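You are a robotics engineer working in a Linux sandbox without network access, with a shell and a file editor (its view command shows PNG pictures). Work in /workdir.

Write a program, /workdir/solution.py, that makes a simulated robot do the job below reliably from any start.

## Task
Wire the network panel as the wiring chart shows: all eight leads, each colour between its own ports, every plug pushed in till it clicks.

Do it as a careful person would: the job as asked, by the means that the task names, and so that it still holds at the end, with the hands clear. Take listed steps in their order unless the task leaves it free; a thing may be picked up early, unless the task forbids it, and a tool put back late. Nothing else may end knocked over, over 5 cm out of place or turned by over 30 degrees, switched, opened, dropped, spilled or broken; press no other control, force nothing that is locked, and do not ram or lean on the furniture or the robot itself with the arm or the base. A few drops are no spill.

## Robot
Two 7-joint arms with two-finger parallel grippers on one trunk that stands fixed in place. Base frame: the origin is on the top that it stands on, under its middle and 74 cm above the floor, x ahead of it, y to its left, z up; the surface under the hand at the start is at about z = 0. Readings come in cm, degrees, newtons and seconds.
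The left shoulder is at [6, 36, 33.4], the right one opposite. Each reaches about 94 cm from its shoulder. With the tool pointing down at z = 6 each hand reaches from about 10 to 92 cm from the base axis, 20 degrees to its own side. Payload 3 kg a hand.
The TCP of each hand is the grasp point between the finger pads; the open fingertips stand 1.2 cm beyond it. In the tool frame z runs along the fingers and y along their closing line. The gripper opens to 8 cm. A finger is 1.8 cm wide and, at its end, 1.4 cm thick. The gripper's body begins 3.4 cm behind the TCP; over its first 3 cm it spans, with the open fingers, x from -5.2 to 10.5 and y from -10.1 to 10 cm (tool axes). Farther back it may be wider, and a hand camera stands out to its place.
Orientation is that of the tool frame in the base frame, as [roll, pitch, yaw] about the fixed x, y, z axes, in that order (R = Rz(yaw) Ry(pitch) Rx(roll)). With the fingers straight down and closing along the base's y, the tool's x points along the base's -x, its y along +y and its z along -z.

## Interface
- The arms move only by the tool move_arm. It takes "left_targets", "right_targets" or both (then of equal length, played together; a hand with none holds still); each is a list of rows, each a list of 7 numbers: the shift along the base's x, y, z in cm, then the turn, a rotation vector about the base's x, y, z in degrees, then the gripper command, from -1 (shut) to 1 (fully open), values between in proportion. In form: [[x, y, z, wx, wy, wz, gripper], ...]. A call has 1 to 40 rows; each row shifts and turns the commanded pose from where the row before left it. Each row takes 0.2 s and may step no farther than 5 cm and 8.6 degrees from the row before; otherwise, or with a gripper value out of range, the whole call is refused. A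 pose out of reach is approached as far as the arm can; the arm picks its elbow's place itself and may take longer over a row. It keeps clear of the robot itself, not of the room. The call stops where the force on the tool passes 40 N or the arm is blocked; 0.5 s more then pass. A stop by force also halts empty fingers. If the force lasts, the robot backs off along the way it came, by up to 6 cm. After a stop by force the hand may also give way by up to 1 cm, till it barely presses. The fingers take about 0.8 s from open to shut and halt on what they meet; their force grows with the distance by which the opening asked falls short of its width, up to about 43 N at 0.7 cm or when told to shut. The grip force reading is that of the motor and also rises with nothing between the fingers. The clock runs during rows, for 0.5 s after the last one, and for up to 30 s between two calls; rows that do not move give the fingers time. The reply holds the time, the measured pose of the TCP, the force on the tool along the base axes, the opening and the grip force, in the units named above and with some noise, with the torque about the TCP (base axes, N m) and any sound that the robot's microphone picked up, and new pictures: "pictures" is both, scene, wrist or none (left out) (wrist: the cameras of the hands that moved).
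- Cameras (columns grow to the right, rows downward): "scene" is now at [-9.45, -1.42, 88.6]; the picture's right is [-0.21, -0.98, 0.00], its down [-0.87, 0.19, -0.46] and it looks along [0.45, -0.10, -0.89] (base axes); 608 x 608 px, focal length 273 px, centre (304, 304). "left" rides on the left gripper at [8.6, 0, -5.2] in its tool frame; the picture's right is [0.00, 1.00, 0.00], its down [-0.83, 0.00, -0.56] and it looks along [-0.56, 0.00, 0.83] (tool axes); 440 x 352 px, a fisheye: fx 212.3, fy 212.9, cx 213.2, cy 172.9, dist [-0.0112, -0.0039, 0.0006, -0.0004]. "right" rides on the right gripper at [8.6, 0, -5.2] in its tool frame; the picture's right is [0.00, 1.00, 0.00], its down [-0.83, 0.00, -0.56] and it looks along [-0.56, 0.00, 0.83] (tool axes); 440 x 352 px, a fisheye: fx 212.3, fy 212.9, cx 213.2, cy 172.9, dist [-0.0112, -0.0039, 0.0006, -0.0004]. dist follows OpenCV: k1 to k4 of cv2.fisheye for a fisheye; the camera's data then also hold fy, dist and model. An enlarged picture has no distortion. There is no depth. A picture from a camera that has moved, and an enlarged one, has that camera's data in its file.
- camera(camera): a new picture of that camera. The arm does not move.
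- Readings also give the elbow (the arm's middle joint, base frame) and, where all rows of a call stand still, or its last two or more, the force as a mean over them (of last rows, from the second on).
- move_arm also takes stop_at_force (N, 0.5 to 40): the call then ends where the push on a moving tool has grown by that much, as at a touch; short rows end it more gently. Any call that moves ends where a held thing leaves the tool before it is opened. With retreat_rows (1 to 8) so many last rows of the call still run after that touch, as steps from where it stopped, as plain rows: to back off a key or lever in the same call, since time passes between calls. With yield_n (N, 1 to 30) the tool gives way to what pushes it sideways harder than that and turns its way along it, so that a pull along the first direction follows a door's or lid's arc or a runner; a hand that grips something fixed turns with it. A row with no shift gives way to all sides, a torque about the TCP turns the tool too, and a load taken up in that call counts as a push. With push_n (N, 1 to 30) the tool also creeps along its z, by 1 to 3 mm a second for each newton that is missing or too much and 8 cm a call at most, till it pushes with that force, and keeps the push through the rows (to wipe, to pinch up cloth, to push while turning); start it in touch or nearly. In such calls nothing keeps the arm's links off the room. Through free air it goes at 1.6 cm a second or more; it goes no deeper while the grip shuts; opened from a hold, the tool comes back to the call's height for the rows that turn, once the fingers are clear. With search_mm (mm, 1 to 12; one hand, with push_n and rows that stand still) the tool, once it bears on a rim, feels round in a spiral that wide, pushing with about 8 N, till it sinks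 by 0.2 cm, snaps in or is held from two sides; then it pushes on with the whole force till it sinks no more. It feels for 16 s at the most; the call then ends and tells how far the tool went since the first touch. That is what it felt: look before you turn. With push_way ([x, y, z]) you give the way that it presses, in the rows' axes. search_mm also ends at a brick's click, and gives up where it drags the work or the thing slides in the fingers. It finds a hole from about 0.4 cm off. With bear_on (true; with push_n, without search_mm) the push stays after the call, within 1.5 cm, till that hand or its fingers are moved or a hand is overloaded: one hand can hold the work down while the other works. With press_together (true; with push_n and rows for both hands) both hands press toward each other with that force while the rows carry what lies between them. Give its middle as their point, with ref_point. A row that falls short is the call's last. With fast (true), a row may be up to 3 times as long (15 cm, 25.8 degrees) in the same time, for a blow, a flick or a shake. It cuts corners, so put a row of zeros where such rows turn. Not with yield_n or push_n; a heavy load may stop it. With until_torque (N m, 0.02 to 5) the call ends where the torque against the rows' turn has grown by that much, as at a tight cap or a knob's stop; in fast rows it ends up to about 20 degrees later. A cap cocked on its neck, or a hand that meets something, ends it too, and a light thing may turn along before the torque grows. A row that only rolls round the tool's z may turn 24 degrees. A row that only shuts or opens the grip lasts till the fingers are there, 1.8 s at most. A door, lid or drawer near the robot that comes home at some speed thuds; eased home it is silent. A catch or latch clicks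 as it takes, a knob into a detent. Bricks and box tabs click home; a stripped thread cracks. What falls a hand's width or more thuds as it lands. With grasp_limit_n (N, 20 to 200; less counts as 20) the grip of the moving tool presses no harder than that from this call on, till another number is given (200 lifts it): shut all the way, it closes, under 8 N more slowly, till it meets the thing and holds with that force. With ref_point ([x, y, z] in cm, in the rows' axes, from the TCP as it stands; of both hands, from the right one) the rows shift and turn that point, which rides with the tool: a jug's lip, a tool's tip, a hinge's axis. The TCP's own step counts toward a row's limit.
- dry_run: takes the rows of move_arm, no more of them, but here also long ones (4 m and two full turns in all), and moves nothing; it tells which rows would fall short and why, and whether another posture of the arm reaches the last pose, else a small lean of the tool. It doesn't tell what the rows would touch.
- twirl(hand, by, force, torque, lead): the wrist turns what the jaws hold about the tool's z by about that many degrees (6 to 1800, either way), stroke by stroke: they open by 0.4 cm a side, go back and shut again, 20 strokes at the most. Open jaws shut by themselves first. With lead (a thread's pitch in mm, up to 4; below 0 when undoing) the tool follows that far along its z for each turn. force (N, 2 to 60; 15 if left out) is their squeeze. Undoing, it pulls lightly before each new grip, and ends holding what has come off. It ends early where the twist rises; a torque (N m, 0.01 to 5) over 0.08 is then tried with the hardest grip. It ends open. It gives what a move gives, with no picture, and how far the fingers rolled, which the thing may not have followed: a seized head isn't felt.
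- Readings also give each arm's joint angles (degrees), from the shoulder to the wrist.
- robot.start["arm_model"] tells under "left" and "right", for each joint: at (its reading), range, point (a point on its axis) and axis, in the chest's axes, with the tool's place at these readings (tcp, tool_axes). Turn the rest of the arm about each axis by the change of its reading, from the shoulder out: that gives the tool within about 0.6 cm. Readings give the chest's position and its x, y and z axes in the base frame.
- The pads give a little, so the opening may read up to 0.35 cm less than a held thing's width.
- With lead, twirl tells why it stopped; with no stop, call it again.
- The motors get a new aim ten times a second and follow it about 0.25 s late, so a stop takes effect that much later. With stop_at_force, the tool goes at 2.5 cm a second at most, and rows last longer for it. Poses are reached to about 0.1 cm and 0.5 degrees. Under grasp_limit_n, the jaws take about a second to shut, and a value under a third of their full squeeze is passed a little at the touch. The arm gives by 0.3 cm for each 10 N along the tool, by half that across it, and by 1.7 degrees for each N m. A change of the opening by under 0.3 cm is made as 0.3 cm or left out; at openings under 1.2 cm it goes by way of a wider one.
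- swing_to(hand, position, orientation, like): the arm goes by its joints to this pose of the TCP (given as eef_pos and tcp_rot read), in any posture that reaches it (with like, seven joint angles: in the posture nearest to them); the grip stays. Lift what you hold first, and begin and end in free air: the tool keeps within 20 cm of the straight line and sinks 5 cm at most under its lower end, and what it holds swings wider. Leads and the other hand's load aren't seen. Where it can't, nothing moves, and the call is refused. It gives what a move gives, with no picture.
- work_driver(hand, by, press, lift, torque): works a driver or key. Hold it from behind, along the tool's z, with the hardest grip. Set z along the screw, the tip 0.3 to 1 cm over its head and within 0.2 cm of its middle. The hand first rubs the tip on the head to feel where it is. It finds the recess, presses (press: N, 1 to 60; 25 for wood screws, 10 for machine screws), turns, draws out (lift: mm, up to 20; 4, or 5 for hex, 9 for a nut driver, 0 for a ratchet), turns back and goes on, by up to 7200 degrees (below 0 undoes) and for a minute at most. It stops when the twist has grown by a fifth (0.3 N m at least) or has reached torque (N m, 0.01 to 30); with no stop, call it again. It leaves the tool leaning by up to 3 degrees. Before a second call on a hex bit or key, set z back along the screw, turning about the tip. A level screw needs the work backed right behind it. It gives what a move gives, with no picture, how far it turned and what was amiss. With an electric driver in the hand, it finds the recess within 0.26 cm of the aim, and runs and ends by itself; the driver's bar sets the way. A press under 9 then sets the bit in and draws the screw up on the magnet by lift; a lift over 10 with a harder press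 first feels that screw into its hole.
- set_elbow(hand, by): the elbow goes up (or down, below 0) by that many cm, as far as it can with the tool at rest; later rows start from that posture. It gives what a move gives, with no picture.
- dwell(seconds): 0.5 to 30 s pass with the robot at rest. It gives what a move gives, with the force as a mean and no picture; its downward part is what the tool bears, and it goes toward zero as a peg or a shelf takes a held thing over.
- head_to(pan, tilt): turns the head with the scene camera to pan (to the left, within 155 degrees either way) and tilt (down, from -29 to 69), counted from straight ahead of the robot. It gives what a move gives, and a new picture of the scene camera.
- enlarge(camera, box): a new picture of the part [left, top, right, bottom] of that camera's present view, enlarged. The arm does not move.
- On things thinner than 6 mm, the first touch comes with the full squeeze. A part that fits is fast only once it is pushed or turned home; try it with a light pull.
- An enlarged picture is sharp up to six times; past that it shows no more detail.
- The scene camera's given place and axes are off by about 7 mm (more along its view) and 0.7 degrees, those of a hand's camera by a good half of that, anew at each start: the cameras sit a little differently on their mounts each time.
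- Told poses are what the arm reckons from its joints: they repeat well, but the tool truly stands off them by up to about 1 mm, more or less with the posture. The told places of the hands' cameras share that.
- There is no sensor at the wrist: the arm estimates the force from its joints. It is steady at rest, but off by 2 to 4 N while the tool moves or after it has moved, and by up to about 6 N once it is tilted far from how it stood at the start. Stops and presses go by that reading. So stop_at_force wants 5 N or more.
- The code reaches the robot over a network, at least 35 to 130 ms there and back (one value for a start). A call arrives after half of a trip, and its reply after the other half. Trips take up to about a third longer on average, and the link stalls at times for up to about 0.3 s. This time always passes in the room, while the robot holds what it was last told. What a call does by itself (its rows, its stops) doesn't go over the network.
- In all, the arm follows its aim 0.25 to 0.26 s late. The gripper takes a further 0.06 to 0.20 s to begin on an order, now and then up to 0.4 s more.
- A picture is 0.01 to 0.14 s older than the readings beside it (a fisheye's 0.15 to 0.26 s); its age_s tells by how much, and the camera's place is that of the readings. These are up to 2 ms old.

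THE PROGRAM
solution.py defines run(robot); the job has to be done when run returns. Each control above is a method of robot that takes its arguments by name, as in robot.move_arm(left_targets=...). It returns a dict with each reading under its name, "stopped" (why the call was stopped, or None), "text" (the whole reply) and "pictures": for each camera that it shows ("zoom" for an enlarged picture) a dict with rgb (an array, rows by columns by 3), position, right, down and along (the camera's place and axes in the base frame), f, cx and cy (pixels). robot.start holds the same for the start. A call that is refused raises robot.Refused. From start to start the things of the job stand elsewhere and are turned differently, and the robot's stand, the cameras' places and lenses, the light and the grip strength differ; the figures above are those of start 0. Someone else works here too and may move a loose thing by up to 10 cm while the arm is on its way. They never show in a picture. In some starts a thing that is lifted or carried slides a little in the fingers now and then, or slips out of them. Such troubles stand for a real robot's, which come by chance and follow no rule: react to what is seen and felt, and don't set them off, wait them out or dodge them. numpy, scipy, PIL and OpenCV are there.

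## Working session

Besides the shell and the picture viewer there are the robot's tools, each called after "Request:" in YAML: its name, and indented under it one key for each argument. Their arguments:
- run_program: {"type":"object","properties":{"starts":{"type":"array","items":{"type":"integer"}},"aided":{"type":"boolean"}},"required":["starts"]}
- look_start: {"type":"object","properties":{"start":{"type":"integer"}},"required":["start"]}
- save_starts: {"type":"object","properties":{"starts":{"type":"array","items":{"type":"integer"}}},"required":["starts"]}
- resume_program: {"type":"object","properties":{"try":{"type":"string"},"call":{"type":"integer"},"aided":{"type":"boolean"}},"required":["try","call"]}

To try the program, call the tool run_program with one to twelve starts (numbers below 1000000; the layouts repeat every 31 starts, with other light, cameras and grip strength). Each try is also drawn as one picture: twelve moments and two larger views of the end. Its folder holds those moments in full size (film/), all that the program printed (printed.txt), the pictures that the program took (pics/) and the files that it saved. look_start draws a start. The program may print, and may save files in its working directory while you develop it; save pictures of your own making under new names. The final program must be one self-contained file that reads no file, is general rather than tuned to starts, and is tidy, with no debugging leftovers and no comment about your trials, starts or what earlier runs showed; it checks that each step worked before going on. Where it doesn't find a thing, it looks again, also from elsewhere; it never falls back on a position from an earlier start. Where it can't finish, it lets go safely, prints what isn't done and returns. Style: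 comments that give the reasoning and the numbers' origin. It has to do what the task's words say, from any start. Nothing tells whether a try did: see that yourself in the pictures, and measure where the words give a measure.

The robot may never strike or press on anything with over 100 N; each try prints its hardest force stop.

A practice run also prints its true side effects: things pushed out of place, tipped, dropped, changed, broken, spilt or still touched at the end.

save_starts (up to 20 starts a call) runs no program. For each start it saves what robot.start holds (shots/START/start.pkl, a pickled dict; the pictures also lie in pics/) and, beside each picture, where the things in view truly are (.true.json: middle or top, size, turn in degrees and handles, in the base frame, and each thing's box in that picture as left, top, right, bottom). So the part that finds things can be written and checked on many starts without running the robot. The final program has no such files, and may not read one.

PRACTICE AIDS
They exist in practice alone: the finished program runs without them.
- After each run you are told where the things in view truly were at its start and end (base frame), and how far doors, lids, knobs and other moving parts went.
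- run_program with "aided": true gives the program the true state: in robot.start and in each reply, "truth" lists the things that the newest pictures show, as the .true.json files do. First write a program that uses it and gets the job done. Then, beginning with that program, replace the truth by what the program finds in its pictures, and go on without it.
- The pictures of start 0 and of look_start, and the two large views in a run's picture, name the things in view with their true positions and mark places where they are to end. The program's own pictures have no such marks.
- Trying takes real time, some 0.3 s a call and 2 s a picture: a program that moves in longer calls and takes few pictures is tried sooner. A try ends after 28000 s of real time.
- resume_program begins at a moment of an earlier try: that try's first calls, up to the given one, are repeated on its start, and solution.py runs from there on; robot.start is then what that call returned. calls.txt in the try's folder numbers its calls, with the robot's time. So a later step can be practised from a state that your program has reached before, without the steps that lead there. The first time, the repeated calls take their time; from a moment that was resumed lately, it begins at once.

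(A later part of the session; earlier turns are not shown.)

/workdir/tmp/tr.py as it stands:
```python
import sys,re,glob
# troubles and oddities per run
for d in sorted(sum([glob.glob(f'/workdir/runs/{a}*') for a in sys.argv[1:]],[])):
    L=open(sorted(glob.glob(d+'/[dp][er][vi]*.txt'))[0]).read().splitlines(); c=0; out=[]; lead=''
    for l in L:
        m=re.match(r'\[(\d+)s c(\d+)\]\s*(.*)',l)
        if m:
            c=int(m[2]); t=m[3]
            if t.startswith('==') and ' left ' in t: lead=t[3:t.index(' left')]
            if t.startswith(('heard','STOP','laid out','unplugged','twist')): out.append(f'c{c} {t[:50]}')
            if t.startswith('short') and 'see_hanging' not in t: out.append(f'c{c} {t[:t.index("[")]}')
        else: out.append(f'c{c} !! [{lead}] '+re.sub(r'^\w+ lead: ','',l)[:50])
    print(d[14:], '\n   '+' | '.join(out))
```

Request:
run_program:
  starts: [199,231,205,232,219,218,221,223,222,220,217,226]

```text
start 199: the program ran to its end; ended at 976 s after 639 calls; force stops 1, the hardest at 40 N; side effects: none; picture: runs/054_start199/film.png
truly, at the start (base frame, cm): yellow network lead middle [33.2, 10.6, 0.2]; yellow network plug middle [20.8, 11.0, 0.7], turned -92.0 degrees; yellow network plug middle [45.6, 10.2, 0.7], turned -92.0 degrees; white usb lead middle [33.0, 16.1, 0.2]; white usb plug middle [20.8, 16.1, 0.5], turned -90.0 degrees; white usb plug middle [45.2, 16.1, 0.5], turned -90.0 degrees; black power lead middle [32.9, 25.4, 0.2]; black power plug middle [21.8, 30.7, 0.6], turned -115.0 degrees; black power plug middle [43.9, 20.1, 0.6], turned -116.0 degrees; black power lead middle [42.3, 18.2, 0.2]; black power plug middle [30.9, 23.0, 0.6], turned -106.0 degrees; black power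 plug middle [53.9, 14.6, 0.6], turned -112.0 degrees; blue network lead middle [34.5, -37.7, 0.2]; blue network plug middle [22.1, -38.4, 0.7], turned -87.0 degrees; blue network plug middle [46.9, -37.1, 0.7], turned -87.0 degrees; green network lead middle [36.6, -44.8, 0.3]
truly, at the end (base frame, cm): yellow network lead middle [23.9, -2.8, 9.0]; yellow network plug middle [30.4, 4.1, 4.6], turned 95.0 degrees; yellow network plug middle [20.4, -9.8, 4.5], turned -86.0 degrees; white usb lead middle [16.7, -2.4, 9.6]; white usb plug middle [20.1, -6.5, 4.7], turned 94.0 degrees; white usb plug middle [19.4, 1.5, 4.7], turned -85.0 degrees; black power lead middle [28.9, -2.5, 10.7]; black power plug middle [31.4, -6.9, 4.7], turned 127.0 degrees; black power plug middle [30.7, 0.3, 4.7], turned -120.0 degrees; black power lead middle [24.8, -21.2, 6.1]; black power plug middle [21.7, -26.1, 4.8], turned 111.0 degrees; black power plug middle [31.9, -14.0, 4.7], turned -149.0 degrees; blue network lead middle [26.6, -21.7, 6.9]; blue network plug middle [21.0, -16.6, 4.5], turned 96.0 degrees; blue network plug middle [33.2, -28.8, 4.5], turned -86.0 degrees; green network lead middle [21.7, -27.2, 6.2]
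yellow lead: the plug could only be gripped askew
black lead: it does not lie where it seemed to
all eight leads are plugged in

start 231: the program ran to its end; ended at 1201 s after 742 calls; force stops 0; side effects: none; picture: runs/054_start231/film.png
truly, at the start (base frame, cm): yellow network lead middle [30.3, 7.9, 0.2]; yellow network plug middle [18.0, 9.6, 0.7], turned -96.0 degrees; yellow network plug middle [42.7, 7.0, 0.7], turned -96.0 degrees; white usb lead middle [43.0, 10.4, 0.2]; white usb plug middle [30.8, 10.3, 0.5], turned -90.0 degrees; white usb plug middle [55.1, 10.5, 0.5], turned -90.0 degrees; black power lead middle [42.8, 15.1, 0.2]; black power plug middle [30.6, 15.2, 0.6], turned -90.0 degrees; black power plug middle [55.0, 15.0, 0.6], turned -90.0 degrees; black power lead middle [25.7, 19.7, 0.2]; black power plug middle [13.7, 17.2, 0.6], turned -78.0 degrees; black power plug middle [37.6, 22.2, 0.6], turned -78.0 degrees; blue network lead middle [36.8, -40.8, 0.2]; blue network plug middle [24.4, -40.4, 0.7], turned -92.0 degrees; blue network plug middle [49.2, -41.2, 0.7], turned -92.0 degrees; green network lead middle [34.3, -47.9, 0.2]
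truly, at the end (base frame, cm): yellow network lead middle [28.9, -6.9, 8.8]; yellow network plug middle [24.3, -13.4, 4.5], turned 85.0 degrees; yellow network plug middle [36.3, -1.1, 4.5], turned -93.0 degrees; white usb lead middle [22.2, -5.4, 10.5]; white usb plug middle [25.0, -2.0, 4.7], turned 87.0 degrees; white usb plug middle [24.5, -10.1, 4.8], turned -95.0 degrees; black power lead middle [27.5, -25.4, 6.7]; black power plug middle [23.2, -29.7, 4.7], turned 48.0 degrees; black power plug middle [35.1, -19.3, 4.7], turned -58.0 degrees; black power lead middle [28.3, -14.4, 9.1]; black power plug middle [24.0, -16.8, 4.7], turned 120.0 degrees; black power plug middle [35.3, -15.7, 4.7], turned -132.0 degrees; blue network lead middle [27.9, -27.2, 8.2]; blue network plug middle [23.8, -20.3, 4.6], turned 87.0 degrees; blue network plug middle [34.2, -34.0, 4.5], turned -94.0 degrees; green network lead middle [21.4, -29.3, 7.2]
yellow lead: the plug sits badly in the fingers
black lead: the plug did not click into SUPPLY B
black lead: the fingers closed to 0.0 cm
all eight leads are plugged in

start 205: the program ran to its end; ended at 902 s after 579 calls; force stops 0; side effects: none; picture: runs/054_start205/film.png
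truly, at the start (base frame, cm): yellow network lead middle [27.7, 23.6, 0.3]; yellow network plug middle [15.6, 23.6, 0.7], turned -95.0 degrees; yellow network plug middle [40.3, 21.2, 0.7], turned -95.0 degrees; white usb lead middle [43.1, 24.8, 0.2]; white usb plug middle [30.9, 24.7, 0.5], turned -89.0 degrees; white usb plug middle [55.2, 25.0, 0.5], turned -89.0 degrees; black power lead middle [48.0, 30.0, 0.7]; black power plug middle [35.8, 28.4, 0.6], turned -82.0 degrees; black power plug middle [60.0, 31.6, 0.6], turned -82.0 degrees; black power lead middle [41.7, 35.5, 0.2]; black power plug middle [30.5, 40.6, 0.6], turned -114.0 degrees; black power plug middle [52.7, 30.5, 0.6], turned -114.0 degrees; blue network lead middle [31.2, -26.9, 0.2]; blue network plug middle [18.8, -26.3, 0.7], turned -93.0 degrees; blue network plug middle [43.5, -27.5, 0.7], turned -93.0 degrees; green network lead middle [42.9, -31.7, 0.2]
truly, at the end (base frame, cm): yellow network lead middle [31.8, 5.9, 8.0]; yellow network plug middle [28.0, -0.2, 4.5], turned 90.0 degrees; yellow network plug middle [39.1, 13.0, 4.5], turned -89.0 degrees; white usb lead middle [25.5, 7.7, 10.5]; white usb plug middle [27.9, 11.2, 4.7], turned 91.0 degrees; white usb plug middle [28.0, 3.1, 4.8], turned -90.0 degrees; black power lead middle [32.6, -2.7, 8.5]; black power plug middle [28.0, -3.6, 4.7], turned 122.0 degrees; black power plug middle [39.3, -1.8, 4.7], turned -69.0 degrees; black power lead middle [32.3, -10.7, 7.8]; black power plug middle [39.3, -5.3, 4.7], turned 112.0 degrees; black power plug middle [28.1, -16.5, 4.7], turned -99.0 degrees; blue network lead middle [32.5, -13.2, 7.3]; blue network plug middle [28.0, -7.1, 4.5], turned 91.0 degrees; blue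 network plug middle [39.3, -20.1, 4.5], turned -89.0 degrees; green network lead middle [25.6, -15.9, 10.3]
black lead: the plug sits badly in the fingers
all eight leads are plugged in

start 232: the program ran to its end; ended at 876 s after 553 calls; force stops 0; side effects: none; picture: runs/054_start232/film.png
truly, at the start (base frame, cm): yellow network lead middle [36.9, 10.8, 0.2]; yellow network plug middle [24.4, 10.7, 0.7], turned -90.0 degrees; yellow network plug middle [49.2, 10.8, 0.7], turned -90.0 degrees; white usb lead middle [42.6, 18.5, 0.2]; white usb plug middle [30.8, 16.8, 0.5], turned -76.0 degrees; white usb plug middle [54.5, 22.7, 0.5], turned -76.0 degrees; black power lead middle [35.2, 20.8, 0.2]; black power plug middle [47.3, 20.6, 0.6], turned -91.0 degrees; black power lead middle [31.3, 27.8, 0.2]; black power plug middle [19.1, 26.2, 0.6], turned -83.0 degrees; black power plug middle [43.4, 29.3, 0.6], turned -83.0 degrees; blue network lead middle [41.1, -36.6, 0.2]; blue network plug middle [28.7, -36.4, 0.7], turned -91.0 degrees; blue network plug middle [53.5, -36.9, 0.7], turned -91.0 degrees; green network lead middle [37.4, -41.9, 0.2]; green network plug middle [25.0, -42.3, 0.7], turned -88.0 degrees
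truly, at the end (base frame, cm): yellow network lead middle [34.4, -2.4, 9.0]; yellow network plug middle [30.5, -9.3, 4.5], turned 92.0 degrees; yellow network plug middle [41.1, 4.2, 4.5], turned -87.0 degrees; white usb lead middle [28.1, -1.3, 10.2]; white usb plug middle [30.4, -6.0, 4.7], turned 92.0 degrees; white usb plug middle [30.0, 2.1, 4.7], turned -88.0 degrees; black power lead middle [34.7, -19.3, 9.4]; black power plug middle [31.3, -25.6, 4.7], turned 125.0 degrees; black power plug middle [41.9, -14.1, 4.7], turned -123.0 degrees; black power lead middle [34.8, -9.9, 9.2]; black power plug middle [30.7, -12.8, 4.7], turned 125.0 degrees; black power plug middle [41.8, -10.5, 4.7], turned -123.0 degrees; blue network lead middle [35.3, -22.7, 8.9]; blue network plug middle [30.9, -16.2, 4.5], turned 93.0 degrees; blue network plug middle [42.6, -28.7, 4.5], turned -88.0 degrees; green network lead middle [29.1, -25.0, 10.7]
all eight leads are plugged in

start 219: the program ran to its end; ended at 874 s after 535 calls; force stops 0; side effects: none; picture: runs/054_start219/film.png
truly, at the start (base frame, cm): yellow network lead middle [38.0, 16.5, 0.2]; yellow network plug middle [25.6, 17.4, 0.7], turned -94.0 degrees; yellow network plug middle [50.3, 15.6, 0.7], turned -94.0 degrees; white usb lead middle [37.1, 21.2, 0.2]; white usb plug middle [24.8, 21.9, 0.5], turned -93.0 degrees; white usb plug middle [49.2, 20.5, 0.5], turned -93.0 degrees; black power lead middle [44.4, 24.4, 0.2]; black power plug middle [32.3, 25.9, 0.6], turned -97.0 degrees; black power plug middle [56.5, 22.8, 0.6], turned -97.0 degrees; black power lead middle [33.1, 31.7, 0.2]; black power plug middle [20.8, 31.9, 0.6], turned -91.0 degrees;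 black power plug middle [45.2, 31.4, 0.6], turned -91.0 degrees; blue network lead middle [31.6, -31.0, 0.3]; blue network plug middle [19.6, -28.1, 0.7], turned -103.0 degrees; blue network plug middle [43.7, -33.8, 0.7], turned -103.0 degrees; green network lead middle [32.3, -36.4, 0.2]
truly, at the end (base frame, cm): yellow network lead middle [36.8, 1.8, 9.0]; yellow network plug middle [32.6, -4.9, 4.5], turned 89.0 degrees; yellow network plug middle [44.0, 7.9, 4.5], turned -90.0 degrees; white usb lead middle [30.8, 3.3, 10.7]; white usb plug middle [32.7, -1.6, 4.7], turned 88.0 degrees; white usb plug middle [32.8, 6.4, 4.7], turned -91.0 degrees; black power lead middle [36.8, -5.7, 9.4]; black power plug middle [32.5, -8.3, 4.7], turned 121.0 degrees; black power plug middle [43.7, -6.7, 4.7], turned -127.0 degrees; black power lead middle [36.2, -15.2, 9.4]; black power plug middle [32.3, -21.2, 4.7], turned 120.0 degrees; black power plug middle [43.7, -10.4, 4.7], turned -125.0 degrees; blue network lead middle [36.5, -18.6, 8.9]; blue network plug middle [32.5, -11.8, 4.5], turned 90.0 degrees; blue network plug middle [43.4, -25.0, 4.5], turned -92.0 degrees; green network lead middle [30.2, -20.5, 10.7]
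all eight leads are plugged in

start 218: the program ran to its end; ended at 1037 s after 632 calls; force stops 0; side effects: none; picture: runs/054_start218/film.png
truly, at the start (base frame, cm): yellow network lead middle [39.3, 12.1, 0.2]; yellow network plug middle [26.9, 12.7, 0.7], turned -93.0 degrees; yellow network plug middle [51.6, 11.6, 0.7], turned -93.0 degrees; white usb lead middle [41.7, 18.5, 0.3]; white usb plug middle [29.4, 18.8, 0.6], turned -92.0 degrees; white usb plug middle [53.8, 18.1, 0.5], turned -92.0 degrees; black power lead middle [32.0, 18.6, 0.2]; black power plug middle [19.8, 17.9, 0.6], turned -87.0 degrees; black power plug middle [44.2, 19.1, 0.6], turned -87.0 degrees; black power lead middle [34.4, 29.1, 0.2]; black power plug middle [22.8, 25.1, 0.6], turned -71.0 degrees; black power plug middle [45.9, 33.0, 0.6], turned -71.0 degrees; blue network lead middle [31.6, -39.6, 0.2]; blue network plug middle [19.2, -40.3, 0.7], turned -87.0 degrees; blue network plug middle [44.0, -38.9, 0.7], turned -87.0 degrees; green network lead middle [40.4, -47.1, 0.5]
truly, at the end (base frame, cm): yellow network lead middle [34.9, -3.1, 8.9]; yellow network plug middle [40.8, 4.4, 4.5], turned 101.0 degrees; yellow network plug middle [32.2, -10.6, 4.5], turned -80.0 degrees; white usb lead middle [27.9, -3.4, 9.8]; white usb plug middle [31.6, -7.3, 4.7], turned 100.0 degrees; white usb plug middle [30.1, 0.7, 4.7], turned -80.0 degrees; black power lead middle [37.7, -19.7, 7.8]; black power plug middle [35.3, -26.6, 4.8], turned 134.0 degrees; black power plug middle [44.2, -13.5, 4.7], turned -117.0 degrees; black power lead middle [36.8, -10.7, 9.9]; black power plug middle [32.9, -13.9, 4.7], turned 135.0 degrees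; black power plug middle [43.5, -10.1, 4.7], turned -115.0 degrees; blue network lead middle [38.8, -22.7, 7.5]; blue network plug middle [33.5, -17.3, 4.6], turned 101.0 degrees; blue network plug middle [46.9, -28.1, 4.5], turned -79.0 degrees; green network lead middle [31.2, -26.6, 9.1]
white lead: stopped in row 15 (right hand): the held thing left the tool; the commanded pose is now the measured one
green lead: the plug sits badly in the fingers
all eight leads are plugged in

start 221: the program ran to its end; ended at 894 s after 581 calls; force stops 0; side effects: none; picture: runs/054_start221/film.png
truly, at the start (base frame, cm): yellow network lead middle [27.7, 14.2, 0.2]; yellow network plug middle [15.4, 12.6, 0.7], turned -82.0 degrees; yellow network plug middle [39.9, 15.9, 0.7], turned -82.0 degrees; white usb lead middle [41.4, 23.5, 0.3]; white usb plug middle [29.2, 23.0, 0.6], turned -89.0 degrees; white usb plug middle [53.6, 24.2, 0.5], turned -88.0 degrees; black power lead middle [35.4, 25.6, 0.3]; black power plug middle [23.1, 25.2, 0.6], turned -86.0 degrees; black power plug middle [47.5, 26.3, 0.6], turned -84.0 degrees; black power lead middle [43.9, 33.6, 0.2]; black power plug middle [32.1, 36.9, 0.6], turned -106.0 degrees; black power plug middle [55.6, 30.3, 0.6], turned -106.0 degrees; blue network lead middle [39.0, -33.0, 0.2]; blue network plug middle [26.6, -32.9, 0.7], turned -91.0 degrees; blue network plug middle [51.4, -33.1, 0.7], turned -91.0 degrees; green network lead middle [33.9, -39.6, 0.2]
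truly, at the end (base frame, cm): yellow network lead middle [37.2, 1.5, 9.2]; yellow network plug middle [33.0, -5.3, 4.5], turned 91.0 degrees; yellow network plug middle [43.8, 8.2, 4.5], turned -88.0 degrees; white usb lead middle [30.6, 2.9, 10.7]; white usb plug middle [32.9, -1.9, 4.7], turned 91.0 degrees; white usb plug middle [32.6, 6.1, 4.7], turned -88.0 degrees; black power lead middle [37.1, -15.3, 9.4]; black power plug middle [33.6, -21.6, 4.8], turned 124.0 degrees; black power plug middle [44.3, -10.1, 4.7], turned -126.0 degrees; black power lead middle [37.3, -5.9, 9.3]; black power plug middle [33.1, -8.7, 4.7], turned 125.0 degrees; black power plug middle [44.2, -6.5, 4.7], turned -123.0 degrees; blue network lead middle [37.6, -18.7, 9.0]; blue network plug middle [33.2, -12.1, 4.5], turned 93.0 degrees; blue network plug middle [44.9, -24.8, 4.5], turned -88.0 degrees; green network lead middle [31.4, -21.0, 10.8]
black lead: the plug sits badly in the fingers
black lead: the plug sits badly in the fingers
all eight leads are plugged in

start 223: the program ran to its end; ended at 883 s after 545 calls; force stops 0; side effects: none; picture: runs/054_start223/film.png
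truly, at the start (base frame, cm): yellow network lead middle [33.0, 19.5, 0.3]; yellow network plug middle [20.6, 17.9, 0.7], turned -83.0 degrees; yellow network plug middle [45.2, 21.1, 0.7], turned -83.0 degrees; white usb lead middle [38.5, 26.6, 0.3]; white usb plug middle [26.3, 28.1, 0.6], turned -96.0 degrees; white usb plug middle [50.7, 25.2, 0.5], turned -97.0 degrees; black power lead middle [32.5, 30.7, 0.2]; black power plug middle [20.4, 29.7, 0.6], turned -83.0 degrees; black power plug middle [44.7, 31.4, 0.6], turned -86.0 degrees; black power lead middle [40.4, 35.2, 0.2]; black power plug middle [28.6, 38.3, 0.6], turned -105.0 degrees; black power plug middle [52.2, 32.1, 0.6], turned -105.0 degrees; blue network lead middle [29.2, -29.2, 0.2]; blue network plug middle [16.8, -30.3, 0.7], turned -85.0 degrees; blue network plug middle [41.5, -28.1, 0.7], turned -85.0 degrees; green network lead middle [42.1, -33.6, 0.2]
truly, at the end (base frame, cm): yellow network lead middle [38.8, 7.7, 7.3]; yellow network plug middle [34.5, 1.5, 4.5], turned 87.0 degrees; yellow network plug middle [46.5, 13.9, 4.5], turned -93.0 degrees; white usb lead middle [32.9, 9.7, 10.7]; white usb plug middle [34.7, 4.8, 4.7], turned 86.0 degrees; white usb plug middle [35.2, 12.9, 4.7], turned -93.0 degrees; black power lead middle [37.8, -8.9, 9.4]; black power plug middle [33.6, -14.8, 4.7], turned 120.0 degrees; black power plug middle [45.3, -4.4, 4.7], turned -129.0 degrees; black power lead middle [38.4, 0.4, 9.2]; black power plug middle [34.3, -2.0, 4.7], turned 118.0 degrees; black power plug middle [45.5, -0.8, 4.7], turned -129.0 degrees; blue network lead middle [37.8, -12.4, 8.9]; blue network plug middle [34.1, -5.4, 4.5], turned 88.0 degrees; blue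 network plug middle [44.5, -19.1, 4.5], turned -93.0 degrees; green network lead middle [31.5, -14.0, 10.7]
all eight leads are plugged in

start 222: the program ran to its end; ended at 862 s after 554 calls; force stops 0; side effects: none; picture: runs/054_start222/film.png
truly, at the start (base frame, cm): yellow network lead middle [36.3, 29.9, 0.6]; yellow network plug middle [24.1, 32.0, 0.7], turned -99.0 degrees; yellow network plug middle [48.6, 28.1, 0.7], turned -99.0 degrees; white usb lead middle [45.1, 32.4, 0.2]; white usb plug middle [33.1, 30.5, 0.5], turned -81.0 degrees; white usb plug middle [57.2, 34.3, 0.5], turned -81.0 degrees; black power lead middle [32.1, 37.8, 0.7]; black power plug middle [20.5, 33.7, 0.6], turned 107.0 degrees; black power plug middle [42.8, 43.3, 0.6], turned 122.0 degrees; black power lead middle [35.2, 42.3, 0.2]; black power plug middle [23.1, 44.4, 0.6], turned -97.0 degrees; black power plug middle [47.2, 39.6, 0.6], turned -104.0 degrees; blue network lead middle [42.9, -23.7, 0.2]; blue network plug middle [30.5, -24.0, 0.7], turned -89.0 degrees; blue network plug middle [55.2, -23.4, 0.7], turned -89.0 degrees; green network lead middle [32.6, -26.3, 0.2]
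truly, at the end (base frame, cm): yellow network lead middle [36.5, 12.0, 9.1]; yellow network plug middle [33.1, 4.9, 4.6], turned 96.0 degrees; yellow network plug middle [42.7, 19.1, 4.5], turned -83.0 degrees; white usb lead middle [29.7, 12.6, 10.3]; white usb plug middle [32.7, 8.2, 4.7], turned 95.0 degrees; white usb plug middle [31.8, 16.2, 4.7], turned -84.0 degrees; black power lead middle [37.8, 3.9, 10.9]; black power plug middle [33.5, 1.4, 4.8], turned -50.0 degrees; black power plug middle [44.4, 4.4, 4.8], turned 64.0 degrees; black power lead middle [42.3, -4.8, 9.5]; black power plug middle [46.0, -9.9, 4.7], turned 52.0 degrees; black power plug middle [45.1, -2.7, 4.7], turned -140.0 degrees; blue network lead middle [38.7, -7.7, 7.4]; blue network plug middle [33.8, -1.9, 4.5], turned 98.0 degrees; blue network plug middle [46.4, -13.7, 4.5], turned -84.0 degrees; green network lead middle [31.8, -10.7, 10.3]
all eight leads are plugged in

start 220: the program ran to its end; ended at 905 s after 583 calls; force stops 0; side effects: none; picture: runs/054_start220/film.png
truly, at the start (base frame, cm): yellow network lead middle [35.7, 11.7, 0.3]; yellow network plug middle [23.3, 11.7, 0.7], turned -91.0 degrees; yellow network plug middle [48.1, 11.6, 0.7], turned -90.0 degrees; white usb lead middle [25.3, 12.5, 0.2]; white usb plug middle [13.6, 8.9, 0.5], turned -73.0 degrees; white usb plug middle [36.9, 16.0, 0.5], turned -73.0 degrees; black power lead middle [46.2, 22.0, 0.2]; black power plug middle [33.9, 21.1, 0.6], turned -86.0 degrees; black power plug middle [58.3, 22.8, 0.6], turned -86.0 degrees; black power lead middle [33.5, 24.8, 0.2]; black power plug middle [21.6, 21.8, 0.6], turned -76.0 degrees; black power plug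 middle [45.3, 27.7, 0.6], turned -76.0 degrees; blue network lead middle [36.5, -37.1, 0.5]; blue network plug middle [24.5, -37.3, 0.7], turned -84.0 degrees; blue network plug middle [48.6, -37.9, 0.7], turned -95.0 degrees; green network lead middle [40.3, -40.8, 0.5]
truly, at the end (base frame, cm): yellow network lead middle [36.3, -2.9, 7.3]; yellow network plug middle [32.6, -9.6, 4.5], turned 93.0 degrees; yellow network plug middle [42.9, 4.2, 4.5], turned -87.0 degrees; white usb lead middle [30.1, -1.6, 10.8]; white usb plug middle [32.4, -6.2, 4.7], turned 93.0 degrees; white usb plug middle [31.8, 1.8, 4.7], turned -86.0 degrees; black power lead middle [36.8, -11.0, 8.3]; black power plug middle [32.8, -13.0, 4.8], turned 123.0 degrees; black power plug middle [43.9, -10.4, 4.7], turned -89.0 degrees; black power lead middle [37.5, -20.0, 8.0]; black power plug middle [33.6, -25.8, 4.7], turned 127.0 degrees; black power plug middle [44.2, -14.0, 4.7], turned -69.0 degrees; blue network lead middle [37.8, -23.2, 7.4]; blue network plug middle [33.0, -16.4, 4.5], turned -87.0 degrees; blue network plug middle [45.1, -28.8, 4.6], turned -86.0 degrees; green network lead middle [31.4, -25.4, 10.7]
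blue lead: the plug could only be gripped askew
all eight leads are plugged in

start 217: the program ran to its end; ended at 966 s after 602 calls; force stops 0; side effects: none; picture: runs/054_start217/film.png
truly, at the start (base frame, cm): yellow network lead middle [42.9, 17.8, 0.2]; yellow network plug middle [30.8, 15.6, 0.7], turned -78.0 degrees; yellow network plug middle [55.0, 20.9, 0.7], turned -78.0 degrees; white usb lead middle [36.7, 24.4, 0.3]; white usb plug middle [25.2, 27.8, 0.5], turned -102.0 degrees; white usb plug middle [48.0, 20.4, 0.5], turned -109.0 degrees; black power lead middle [32.0, 23.9, 0.4]; black power plug middle [19.6, 22.8, 0.6], turned -83.0 degrees; black power plug middle [44.3, 24.1, 0.7], turned -91.0 degrees; black power lead middle [25.9, 26.0, 0.9]; black power plug middle [15.1, 20.0, 0.6], turned 115.0 degrees; black power plug middle [36.4, 32.6, 0.6], turned 125.0 degrees; blue network lead middle [32.0, -30.8, 0.2]; blue network plug middle [19.6, -30.8, 0.7], turned -90.0 degrees; blue network plug middle [44.4, -30.8, 0.7], turned -90.0 degrees; green network lead middle [38.5, -39.1, 0.2]
truly, at the end (base frame, cm): yellow network lead middle [30.7, 1.8, 8.8]; yellow network plug middle [26.4, -4.7, 4.5], turned 89.0 degrees; yellow network plug middle [37.8, 8.1, 4.6], turned -91.0 degrees; white usb lead middle [24.5, 3.5, 10.7]; white usb plug middle [26.5, -1.4, 4.7], turned 88.0 degrees; white usb plug middle [26.6, 6.7, 4.7], turned -91.0 degrees; black power lead middle [30.5, -5.4, 9.1]; black power plug middle [26.3, -8.1, 4.7], turned 127.0 degrees; black power plug middle [37.5, -6.6, 4.7], turned -128.0 degrees; black power lead middle [30.4, -14.4, 10.1]; black power plug middle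 [26.0, -21.1, 4.7], turned -59.0 degrees; black power plug middle [37.4, -10.2, 4.7], turned 118.0 degrees; blue network lead middle [30.1, -18.5, 8.9]; blue network plug middle [26.2, -11.6, 4.5], turned 90.0 degrees; blue network plug middle [37.1, -24.9, 4.5], turned -91.0 degrees; green network lead middle [23.9, -20.4, 10.7]
blue lead: stopped in row 26 (left hand): the held thing left the tool; the commanded pose is now the measured one
black lead: the plug sits badly in the fingers
all eight leads are plugged in

start 226: the program ran to its end; ended at 862 s after 545 calls; force stops 0; side effects: none; picture: runs/054_start226/film.png
truly, at the start (base frame, cm): yellow network lead middle [42.4, 26.8, 0.2]; yellow network plug middle [30.0, 25.8, 0.7], turned -86.0 degrees; yellow network plug middle [54.7, 27.8, 0.7], turned -86.0 degrees; white usb lead middle [42.4, 35.1, 0.2]; white usb plug middle [31.0, 30.7, 0.5], turned -69.0 degrees; white usb plug middle [53.8, 39.4, 0.5], turned -69.0 degrees; black power lead middle [28.5, 39.8, 0.2]; black power plug middle [40.3, 37.1, 0.6], turned -103.0 degrees; black power lead middle [38.8, 43.5, 0.2]; black power plug middle [26.6, 43.7, 0.6], turned -91.0 degrees; black power plug middle [51.0, 43.2, 0.6], turned -91.0 degrees; blue network lead middle [29.2, -25.2, 0.2]; blue network plug middle [16.8, -25.8, 0.7], turned -87.0 degrees; blue network plug middle [41.6, -24.6, 0.7], turned -87.0 degrees; green network lead middle [39.3, -26.7, 0.2]; green network plug middle [27.1, -28.7, 0.7], turned -81.0 degrees
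truly, at the end (base frame, cm): yellow network lead middle [35.1, 12.2, 9.0]; yellow network plug middle [31.6, 5.2, 4.5], turned 94.0 degrees; yellow network plug middle [41.6, 19.1, 4.5], turned -86.0 degrees; white usb lead middle [28.9, 13.2, 10.7]; white usb plug middle [31.3, 8.5, 4.7], turned 94.0 degrees; white usb plug middle [30.6, 16.5, 4.7], turned -85.0 degrees; black power lead middle [36.2, -4.6, 9.4]; black power plug middle [33.0, -11.1, 4.8], turned 130.0 degrees; black power plug middle [43.2, 0.9, 4.7], turned -121.0 degrees; black power lead middle [35.9, 4.9, 9.1]; black power plug middle [31.9, 1.8, 4.7], turned 129.0 degrees; black power plug middle [42.9, 4.5, 4.7], turned -121.0 degrees; blue network lead middle [36.9, -8.1, 8.9]; blue network plug middle [32.2, -1.6, 4.5], turned 97.0 degrees; blue network plug middle [44.5, -13.7, 4.5], turned -86.0 degrees; green network lead middle [30.4, -10.7, 10.3]
all eight leads are plugged in
```

```bash
cd /workdir; python tmp/tr.py 054
```

```text
054_start199 
   c129 twist 0 > -30 cost 4.3 | c188 !! [MODEM LAN] the plug could only be gripped askew | c273 laid out | c427 !! [LOCK HUB POWER] it does not lie where it seemed to | c634 STOP stopped in row 3 (left hand): the force on th | c639 !! [SUPPLY D] all eight leads are plugged in
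054_start205 
   c398 !! [SUPPLY C] the plug sits badly in the fingers | c579 !! [SUPPLY D] all eight leads are plugged in
054_start217 
   c263 STOP stopped in row 26 (left hand): the held thing | c263 short next_step left  | c263 short next_step right  | c263 !! [ROUTER LAN 1] stopped in row 26 (left hand): the held thing left | c411 !! [SUPPLY C] the plug sits badly in the fingers | c426 twist 0 > 45 cost 2.6 | c602 !! [SUPPLY D] all eight leads are plugged in
054_start218 
   c75 STOP stopped in row 15 (right hand): the held thin | c75 short next_step left  | c75 short next_step right  | c75 !! [THERMOSTAT USB] stopped in row 15 (right hand): the held thing lef | c173 !! [ROUTER LAN 2] the plug sits badly in the fingers | c182 heard: pop | c182 unplugged | c507 twist 0 > 15 cost 2.0 | c632 !! [SUPPLY D] all eight leads are plugged in
054_start219 
   c535 !! [SUPPLY D] all eight leads are plugged in
054_start220 
   c34 STOP stopped in row 12 (left hand): the force on t | c34 short grip_lying left  | c247 !! [ROUTER LAN 1] the plug could only be gripped askew | c264 twist 60 > -30 cost 4.6 | c583 !! [SUPPLY D] all eight leads are plugged in
054_start221 
   c436 !! [MODEM POWER] the plug sits badly in the fingers | c521 !! [SUPPLY D] the plug sits badly in the fingers | c581 !! [SUPPLY D] all eight leads are plugged in
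054_start222 
   c554 !! [SUPPLY D] all eight leads are plugged in
054_start223 
   c545 !! [SUPPLY D] all eight leads are plugged in
054_start226 
   c545 !! [SUPPLY D] all eight leads are plugged in
054_start231 
   c19 short calibrate right  | c23 short calibrate right  | c162 short park left  | c163 short park left  | c192 !! [MODEM LAN] the plug sits badly in the fingers | c276 laid out | c290 laid out | c451 !! [SUPPLY B] the plug did not click into SUPPLY B | c459 heard: pop | c459 unplugged | c665 twist 0 > 60 cost 1.9 | c679 !! [SUPPLY D] the fingers closed to 0.0 cm | c742 !! [SUPPLY D] all eight leads are plugged in
054_start232 
   c64 twist 0 > 30 cost 3.3 | c553 !! [SUPPLY D] all eight leads are plugged in
```

```bash
cd /workdir && python tmp/lg.py 054_start199 590 640 x; grep "c63[2-6]\]" runs/054_start199/dev.txt | cut -c1-330; sed -n 630,637p runs/054_start199/calls.txt; echo; python tmp/lg.py 054_start217 225 290 x; echo; python tmp/lg.py 054_start218 30 200 x; echo;  python tmp/lg.py 054_start231 150 200 x; python tmp/lg.py 054_start231 260 300; python tmp/lg.py 054_start231 400 470
```

```text
c593 hang L [0.2 -0.6 5.7] ax[-6. -1.] hd-14 [(1, 0.84, 0.84, 0.02)] | plan c0.2 hd90 roll16 gap13  | gL(0.35,-1.99) 0.8 | c611 hang R [-0.7 -0.1 16.3] ax[-3. 11.] hd5 [(1, 0.65, 0.82, 0.03)] | plan c0.3 hd-124 roll-12 gap9  | gR(0.17,-1.81) 0.76 | elbow R [7 18 47 119 0 33 -40] [27 14 25 118 12 34 -48] [0.01 0.05 0.02] clock: 945.9 | gR(0.19,-1.86) 0.81 | port [-0.12 0.07] | p20 d0.88 t0 SNAP[0.04 0.05] | gL(0.41,-1.98) 0.79 | port [-0.03 -0.08] | p20 d0.59 t1 | p28 d0.97 t1 SNAP[-0.14 0.02] | panel [-0.11 -0.01] -0.5 chart [21.9 -2.1] | c639 !! all eight leads are plugged in | wall 2535 {'move_arm': 1898, 'enlarge': 375, 'swing_to': 21, 'dry_run': 73, 'dwell':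 85, 'set_elbow': 33}
[967s c633]    press 20  off [-0.14 -0.01] depth 0.59 [0.5 0.7 0.5] 
[968s c634] STOP stopped in row 3 (left hand): the force on the tool passed its limit at 40 N (the readings are from after the 
[968s c634]    press 28  off [-0.14  0.02] depth 0.97 [0.7 0.9 0.4] SNAP
630 963.6 s enlarge
631 964.9 s move_arm
632 967.1 s move_arm
633 968.0 s move_arm
634 969.4 s move_arm
635 970.3 s move_arm
636 975.5 s move_arm
637 975.5 s enlarge

no reach <genexpr> {'R': [36.0, -31.0, 42.0]}  | c235 hang L [0.7 0.1 6.4] ax[1. -2.] hd-88 [(6, 0.62, 0.83, 0.04)] | plan c0.6 hd92 roll20 gap13  | gL(0.43,-1.93) 0.77 | c253 hang R [-0.5 0. 16.4] ax[-2. 9.] hd-82 [(6, 0.66, 0.84, 0.05)] | plan c0.5 hd-79 roll-16 gap10  | gR(0.01,-2.12) 0.83 | elbow L [23 -23 -27 153 13 49 -100] [9 -21 -12 152 20 51 -106] [0.06 -0.01 0.] clock: 419.1 | short next_step L [26.5 -11.8 10.6] [0.1 -0. -0.1] [-0. 0. -0.] [30 29 29 120 17 54 -135] [8 -10 -2 160 25 70 -93] | short next_step R [29.1 -26.7 16.4] [-0. 0. -0.1] [0. -0. 0.] [30 29 29 120 17 54 -135] [8 -10 -2 160 25 70 -93] | c263 !! stopped in row 26 (L hand): the held thing L the tool; the comma | c277 hang L [-0.3 0.2 6.4] ax[13. -20.] hd-53 [(6, 0.6, 0.84, 0.03)] | plan c0.1 hd126 roll0 gap12  | gL(0.31,-1.83) 0.81 | elbow L [34 -33 -39 154 0 53 -91] [17 -27 -22 153 12 54 -100] [0.03 -0.01 -0.03] clock: 459.5 | gL(0.45,-1.85) 0.85 | port [-0.06 -0.01]

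c35 gripped L usb lean 0 skew 0 [54.2 18.1 1.5] 1.5 [(0.98, 0.0)] | c46 hang R [0. -1. 15.9] ax[-1. 2.] hd-91 [(6, 0.83, 0.86, 0.04)] | plan c0.6 hd-90 roll-20 gap14  | gR(0.17,-2.19) 0.77 | c64 hang L [-0.3 -0.2 6.1] ax[-4. -10.] hd-102 [(6, 0.73, 0.89, 0.05)] | plan c0.5 hd75 roll16 gap11  | gL(-0.07,-2.01) 0.78 | elbow L [54 -32 -51 154 -6 45 -78] [26 -22 -22 154 17 46 -96] [-0.01 0.03 -0.04] clock: 115.8 | elbow R [26 14 25 118 12 34 -50] [26 14 25 118 12 35 -50] [-0.01 -0.01 0.02] clock: 116.8 | short next_step L [30.2 0.8 10.2] [0. -0. 8.8] [4. -3. 24.] [53 -3 -6 145 38 51 -125] [16 -19 15 160 41 47 -100] | short next_step R [33.9 -14. 16.3] [-0. 0. 3.5] [-0. -0. 0.] [53 -3 -6 145 38 51 -125] [16 -19 15 160 41 47 -100] | c75 !! stopped in row 15 (R hand): the held thing L the tool; the comm | c90 hang R [0.9 1. 15.6] ax[-7. 28.] hd-81 [(6, 0.85, 0.88, 0.03)] | plan c0.0 hd-79 roll-0 gap13 rise3  | gR(0.23,-2.03) 0.81 | elbow L [29 -22 -25 153 15 46 -95] [5 -20 -1 152 27 49 -103] [-0. -0.01 -0.04] clock: 160.7 | gL(0.03,-2.04) 0.82 | port [-0.11 -0.02] | p20 d0.9 t-0 SNAP[0.04 0.03] | gR(0.17,-2.06) 0.86 | port [0.01 0.05] | p20 d0.9 t0 SNAP[0.08 -0.02] | panel [-0.02 -0.02] -0.0 chart [21.7 -10.4] | 
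194s == ROUTER LAN 2 L lan 0 | == LOCK HUB LAN R lan 0 | c126 gripped R lan lean 0 skew 0 [51.9 -45.3 1.6] 1.41 [(0.98, 0.17)] | c136 hang L [-1.3 -0.1 4.4] ax[-12. -7.] hd-65 [(6, 0.74, 0.9, 0.05)] | plan c0.1 hd115 roll8 gap13  | gL(0.15,-1.86) 0.8 | c154 hang R [-2.4 0.2 14.7] ax[-3. 15.] hd-126 [(6, 0.73, 0.9, 0.02)] | plan c0.2 hd-122 roll-12 gap11  | gR(0.17,-2.11) 0.86 | gR(0.19,-2.11) 0.87 | port [-0.07 0.04] | p20 d0.9 t-0 | p28 d1.31 t-0 SNAP[-0.02 0.03] | gL(0.11,-2.68) 0.53 | c173 !! the plug sits badly in the fingers | c182 heard: pop | unplugged | c193 hang L [-0.5 0.4 5.1] ax[1. -34.] hd-67 [(6, 0.62, 0.82, 0.03)] | plan c0.1 hd111 roll-8 gap15 rise1 

p20 d1.26 t-0 SNAP[0.01 0.01] | gL(0.27,-2.13) 0.87 | port [-0. -0.03] | p20 d1.4 t-0 SNAP[-0.12 -0.01] | c162 the arm would meet the other arm; short by 2.3 cm and 0.0 de | short park L [46. 52. 32.] [-17.9 -85.6 -8.1] [-25. 27. -91.] [51 55 26 52 8 90 -115] [-37 -20 14 141 6 58 -117] | c163 the arm would meet the other arm; short by 3.0 cm and 0.0 de | short park L [28.1 -33.6 30.] [0. 0. -6.1] [0. 0. 0.] [51 56 26 52 8 90 -115] [-37 -20 14 141 6 58 -117] | panel [0.04 0.02] 0.0 chart [24. 1.] | 
245s == MODEM LAN L lan 0 | == ROUTER WAN R lan 0 | c174 gripped L lan lean 0 skew 0 [42.5 7. 1.5] 1.41 [(0.97, 0.0)] | c184 hang R [0.6 -0.8 16.5] ax[-0. 2.] hd-87 [(6, 0.64, 0.86, 0.06)] | plan c0.7 hd-86 roll-20 gap13 rise2  | gR(1.05,-2.39) 0.79 | c192 !! the plug sits badly in the fingers
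c271 gripped R None lean 0 skew 0 [41.9 -41. 1.3] 0.23 [(1.0, 0.0), (0.98, 0.0)] | laid out | c285 gripped R None lean 0 skew 0 [53.8 -58.8 1.6] 1.7 [(0.95, 0.05)] | laid out | c300 gripped R lan across lean 0 skew 0 [54.8 -65.1 1.6] 1.24 [(0.96, 0.09)]
gL(0.21,-2.08) 0.82 | elbow L [56 -30 -49 154 -4 43 -76] [16 -20 -7 153 24 46 -97] [-0.01 -0.04 -0.02] clock: 612.1 | gR(0.29,-2.01) 0.83 | port [-0.29 -0.1] | p20 d0.94 t-0 SNAP[-0.03 0.02] | gL(0.37,-2.09) 0.79 | port [-0.04 -0.07] | p20 d0.13 t0 | p20s d0.28 t1 | p28 d0.39 t1 | gL(0.39,-2.1) 0.79 | port [0.09 -0.01] | p20 d0.16 t-3 | p20s d0.48 t-3 | p28 d0.55 t-3 | gL(0.41,-2.09) 0.79 | port [-0. 0.04] | p20 d0.13 t-6 | p20s d0.13 t-6 | gL(0.45,-2.08) 0.78 | port [-0.02 -0.03] | p20 d0.15 t3 | p20s d0.13 t3 | gL(0.37,-2.06) 0.8 | port [-0.02 -0.02] | p20 d0.13 t-9 | p20s d0.11 t-8 | gL(0.37,-2.06) 0.79 | port [-0.01 0.03] | p20 d0.18 t7 | p20s d0.39 t6 | p28 d0.48 t7 | c451 !! the plug did not click into SUPPLY B | c459 heard: pop | unplugged | c470 hang L [0.5 0.5 6.8] ax[-8. -20.] hd4 [(1, 0.73, 0.83, 0.02)]
```

```bash
cd /workdir && ls && wc -l src/*.py && cat mk && diff -rq src tmp/src_v8
```

```text
mk
pics
runs
shots
solution.py
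src
start0
tmp
   289 src/a_base.py
   144 src/b_panel.py
   263 src/c_plug.py
    81 src/d_table.py
   828 src/e_job.py
    36 src/x0.py
    58 src/x1.py
    85 src/x2.py
    22 src/x3.py
    22 src/x4.py
     2 src/x5.py
     8 src/x6.py
    16 src/x7.py
    15 src/x8.py
   142 src/x9.py
  2011 total
#!/bin/sh
cd /workdir
if [ "$1" = final ]; then cat src/[a-w]_*.py > solution.py; else cat src/[a-w]_*.py src/x9.py $@ > solution.py; fi
python -m pyflakes solution.py 2>/dev/null; python -c "import ast;ast.parse(open('solution.py').read())"
Files src/x9.py and tmp/src_v8/x9.py differ
```

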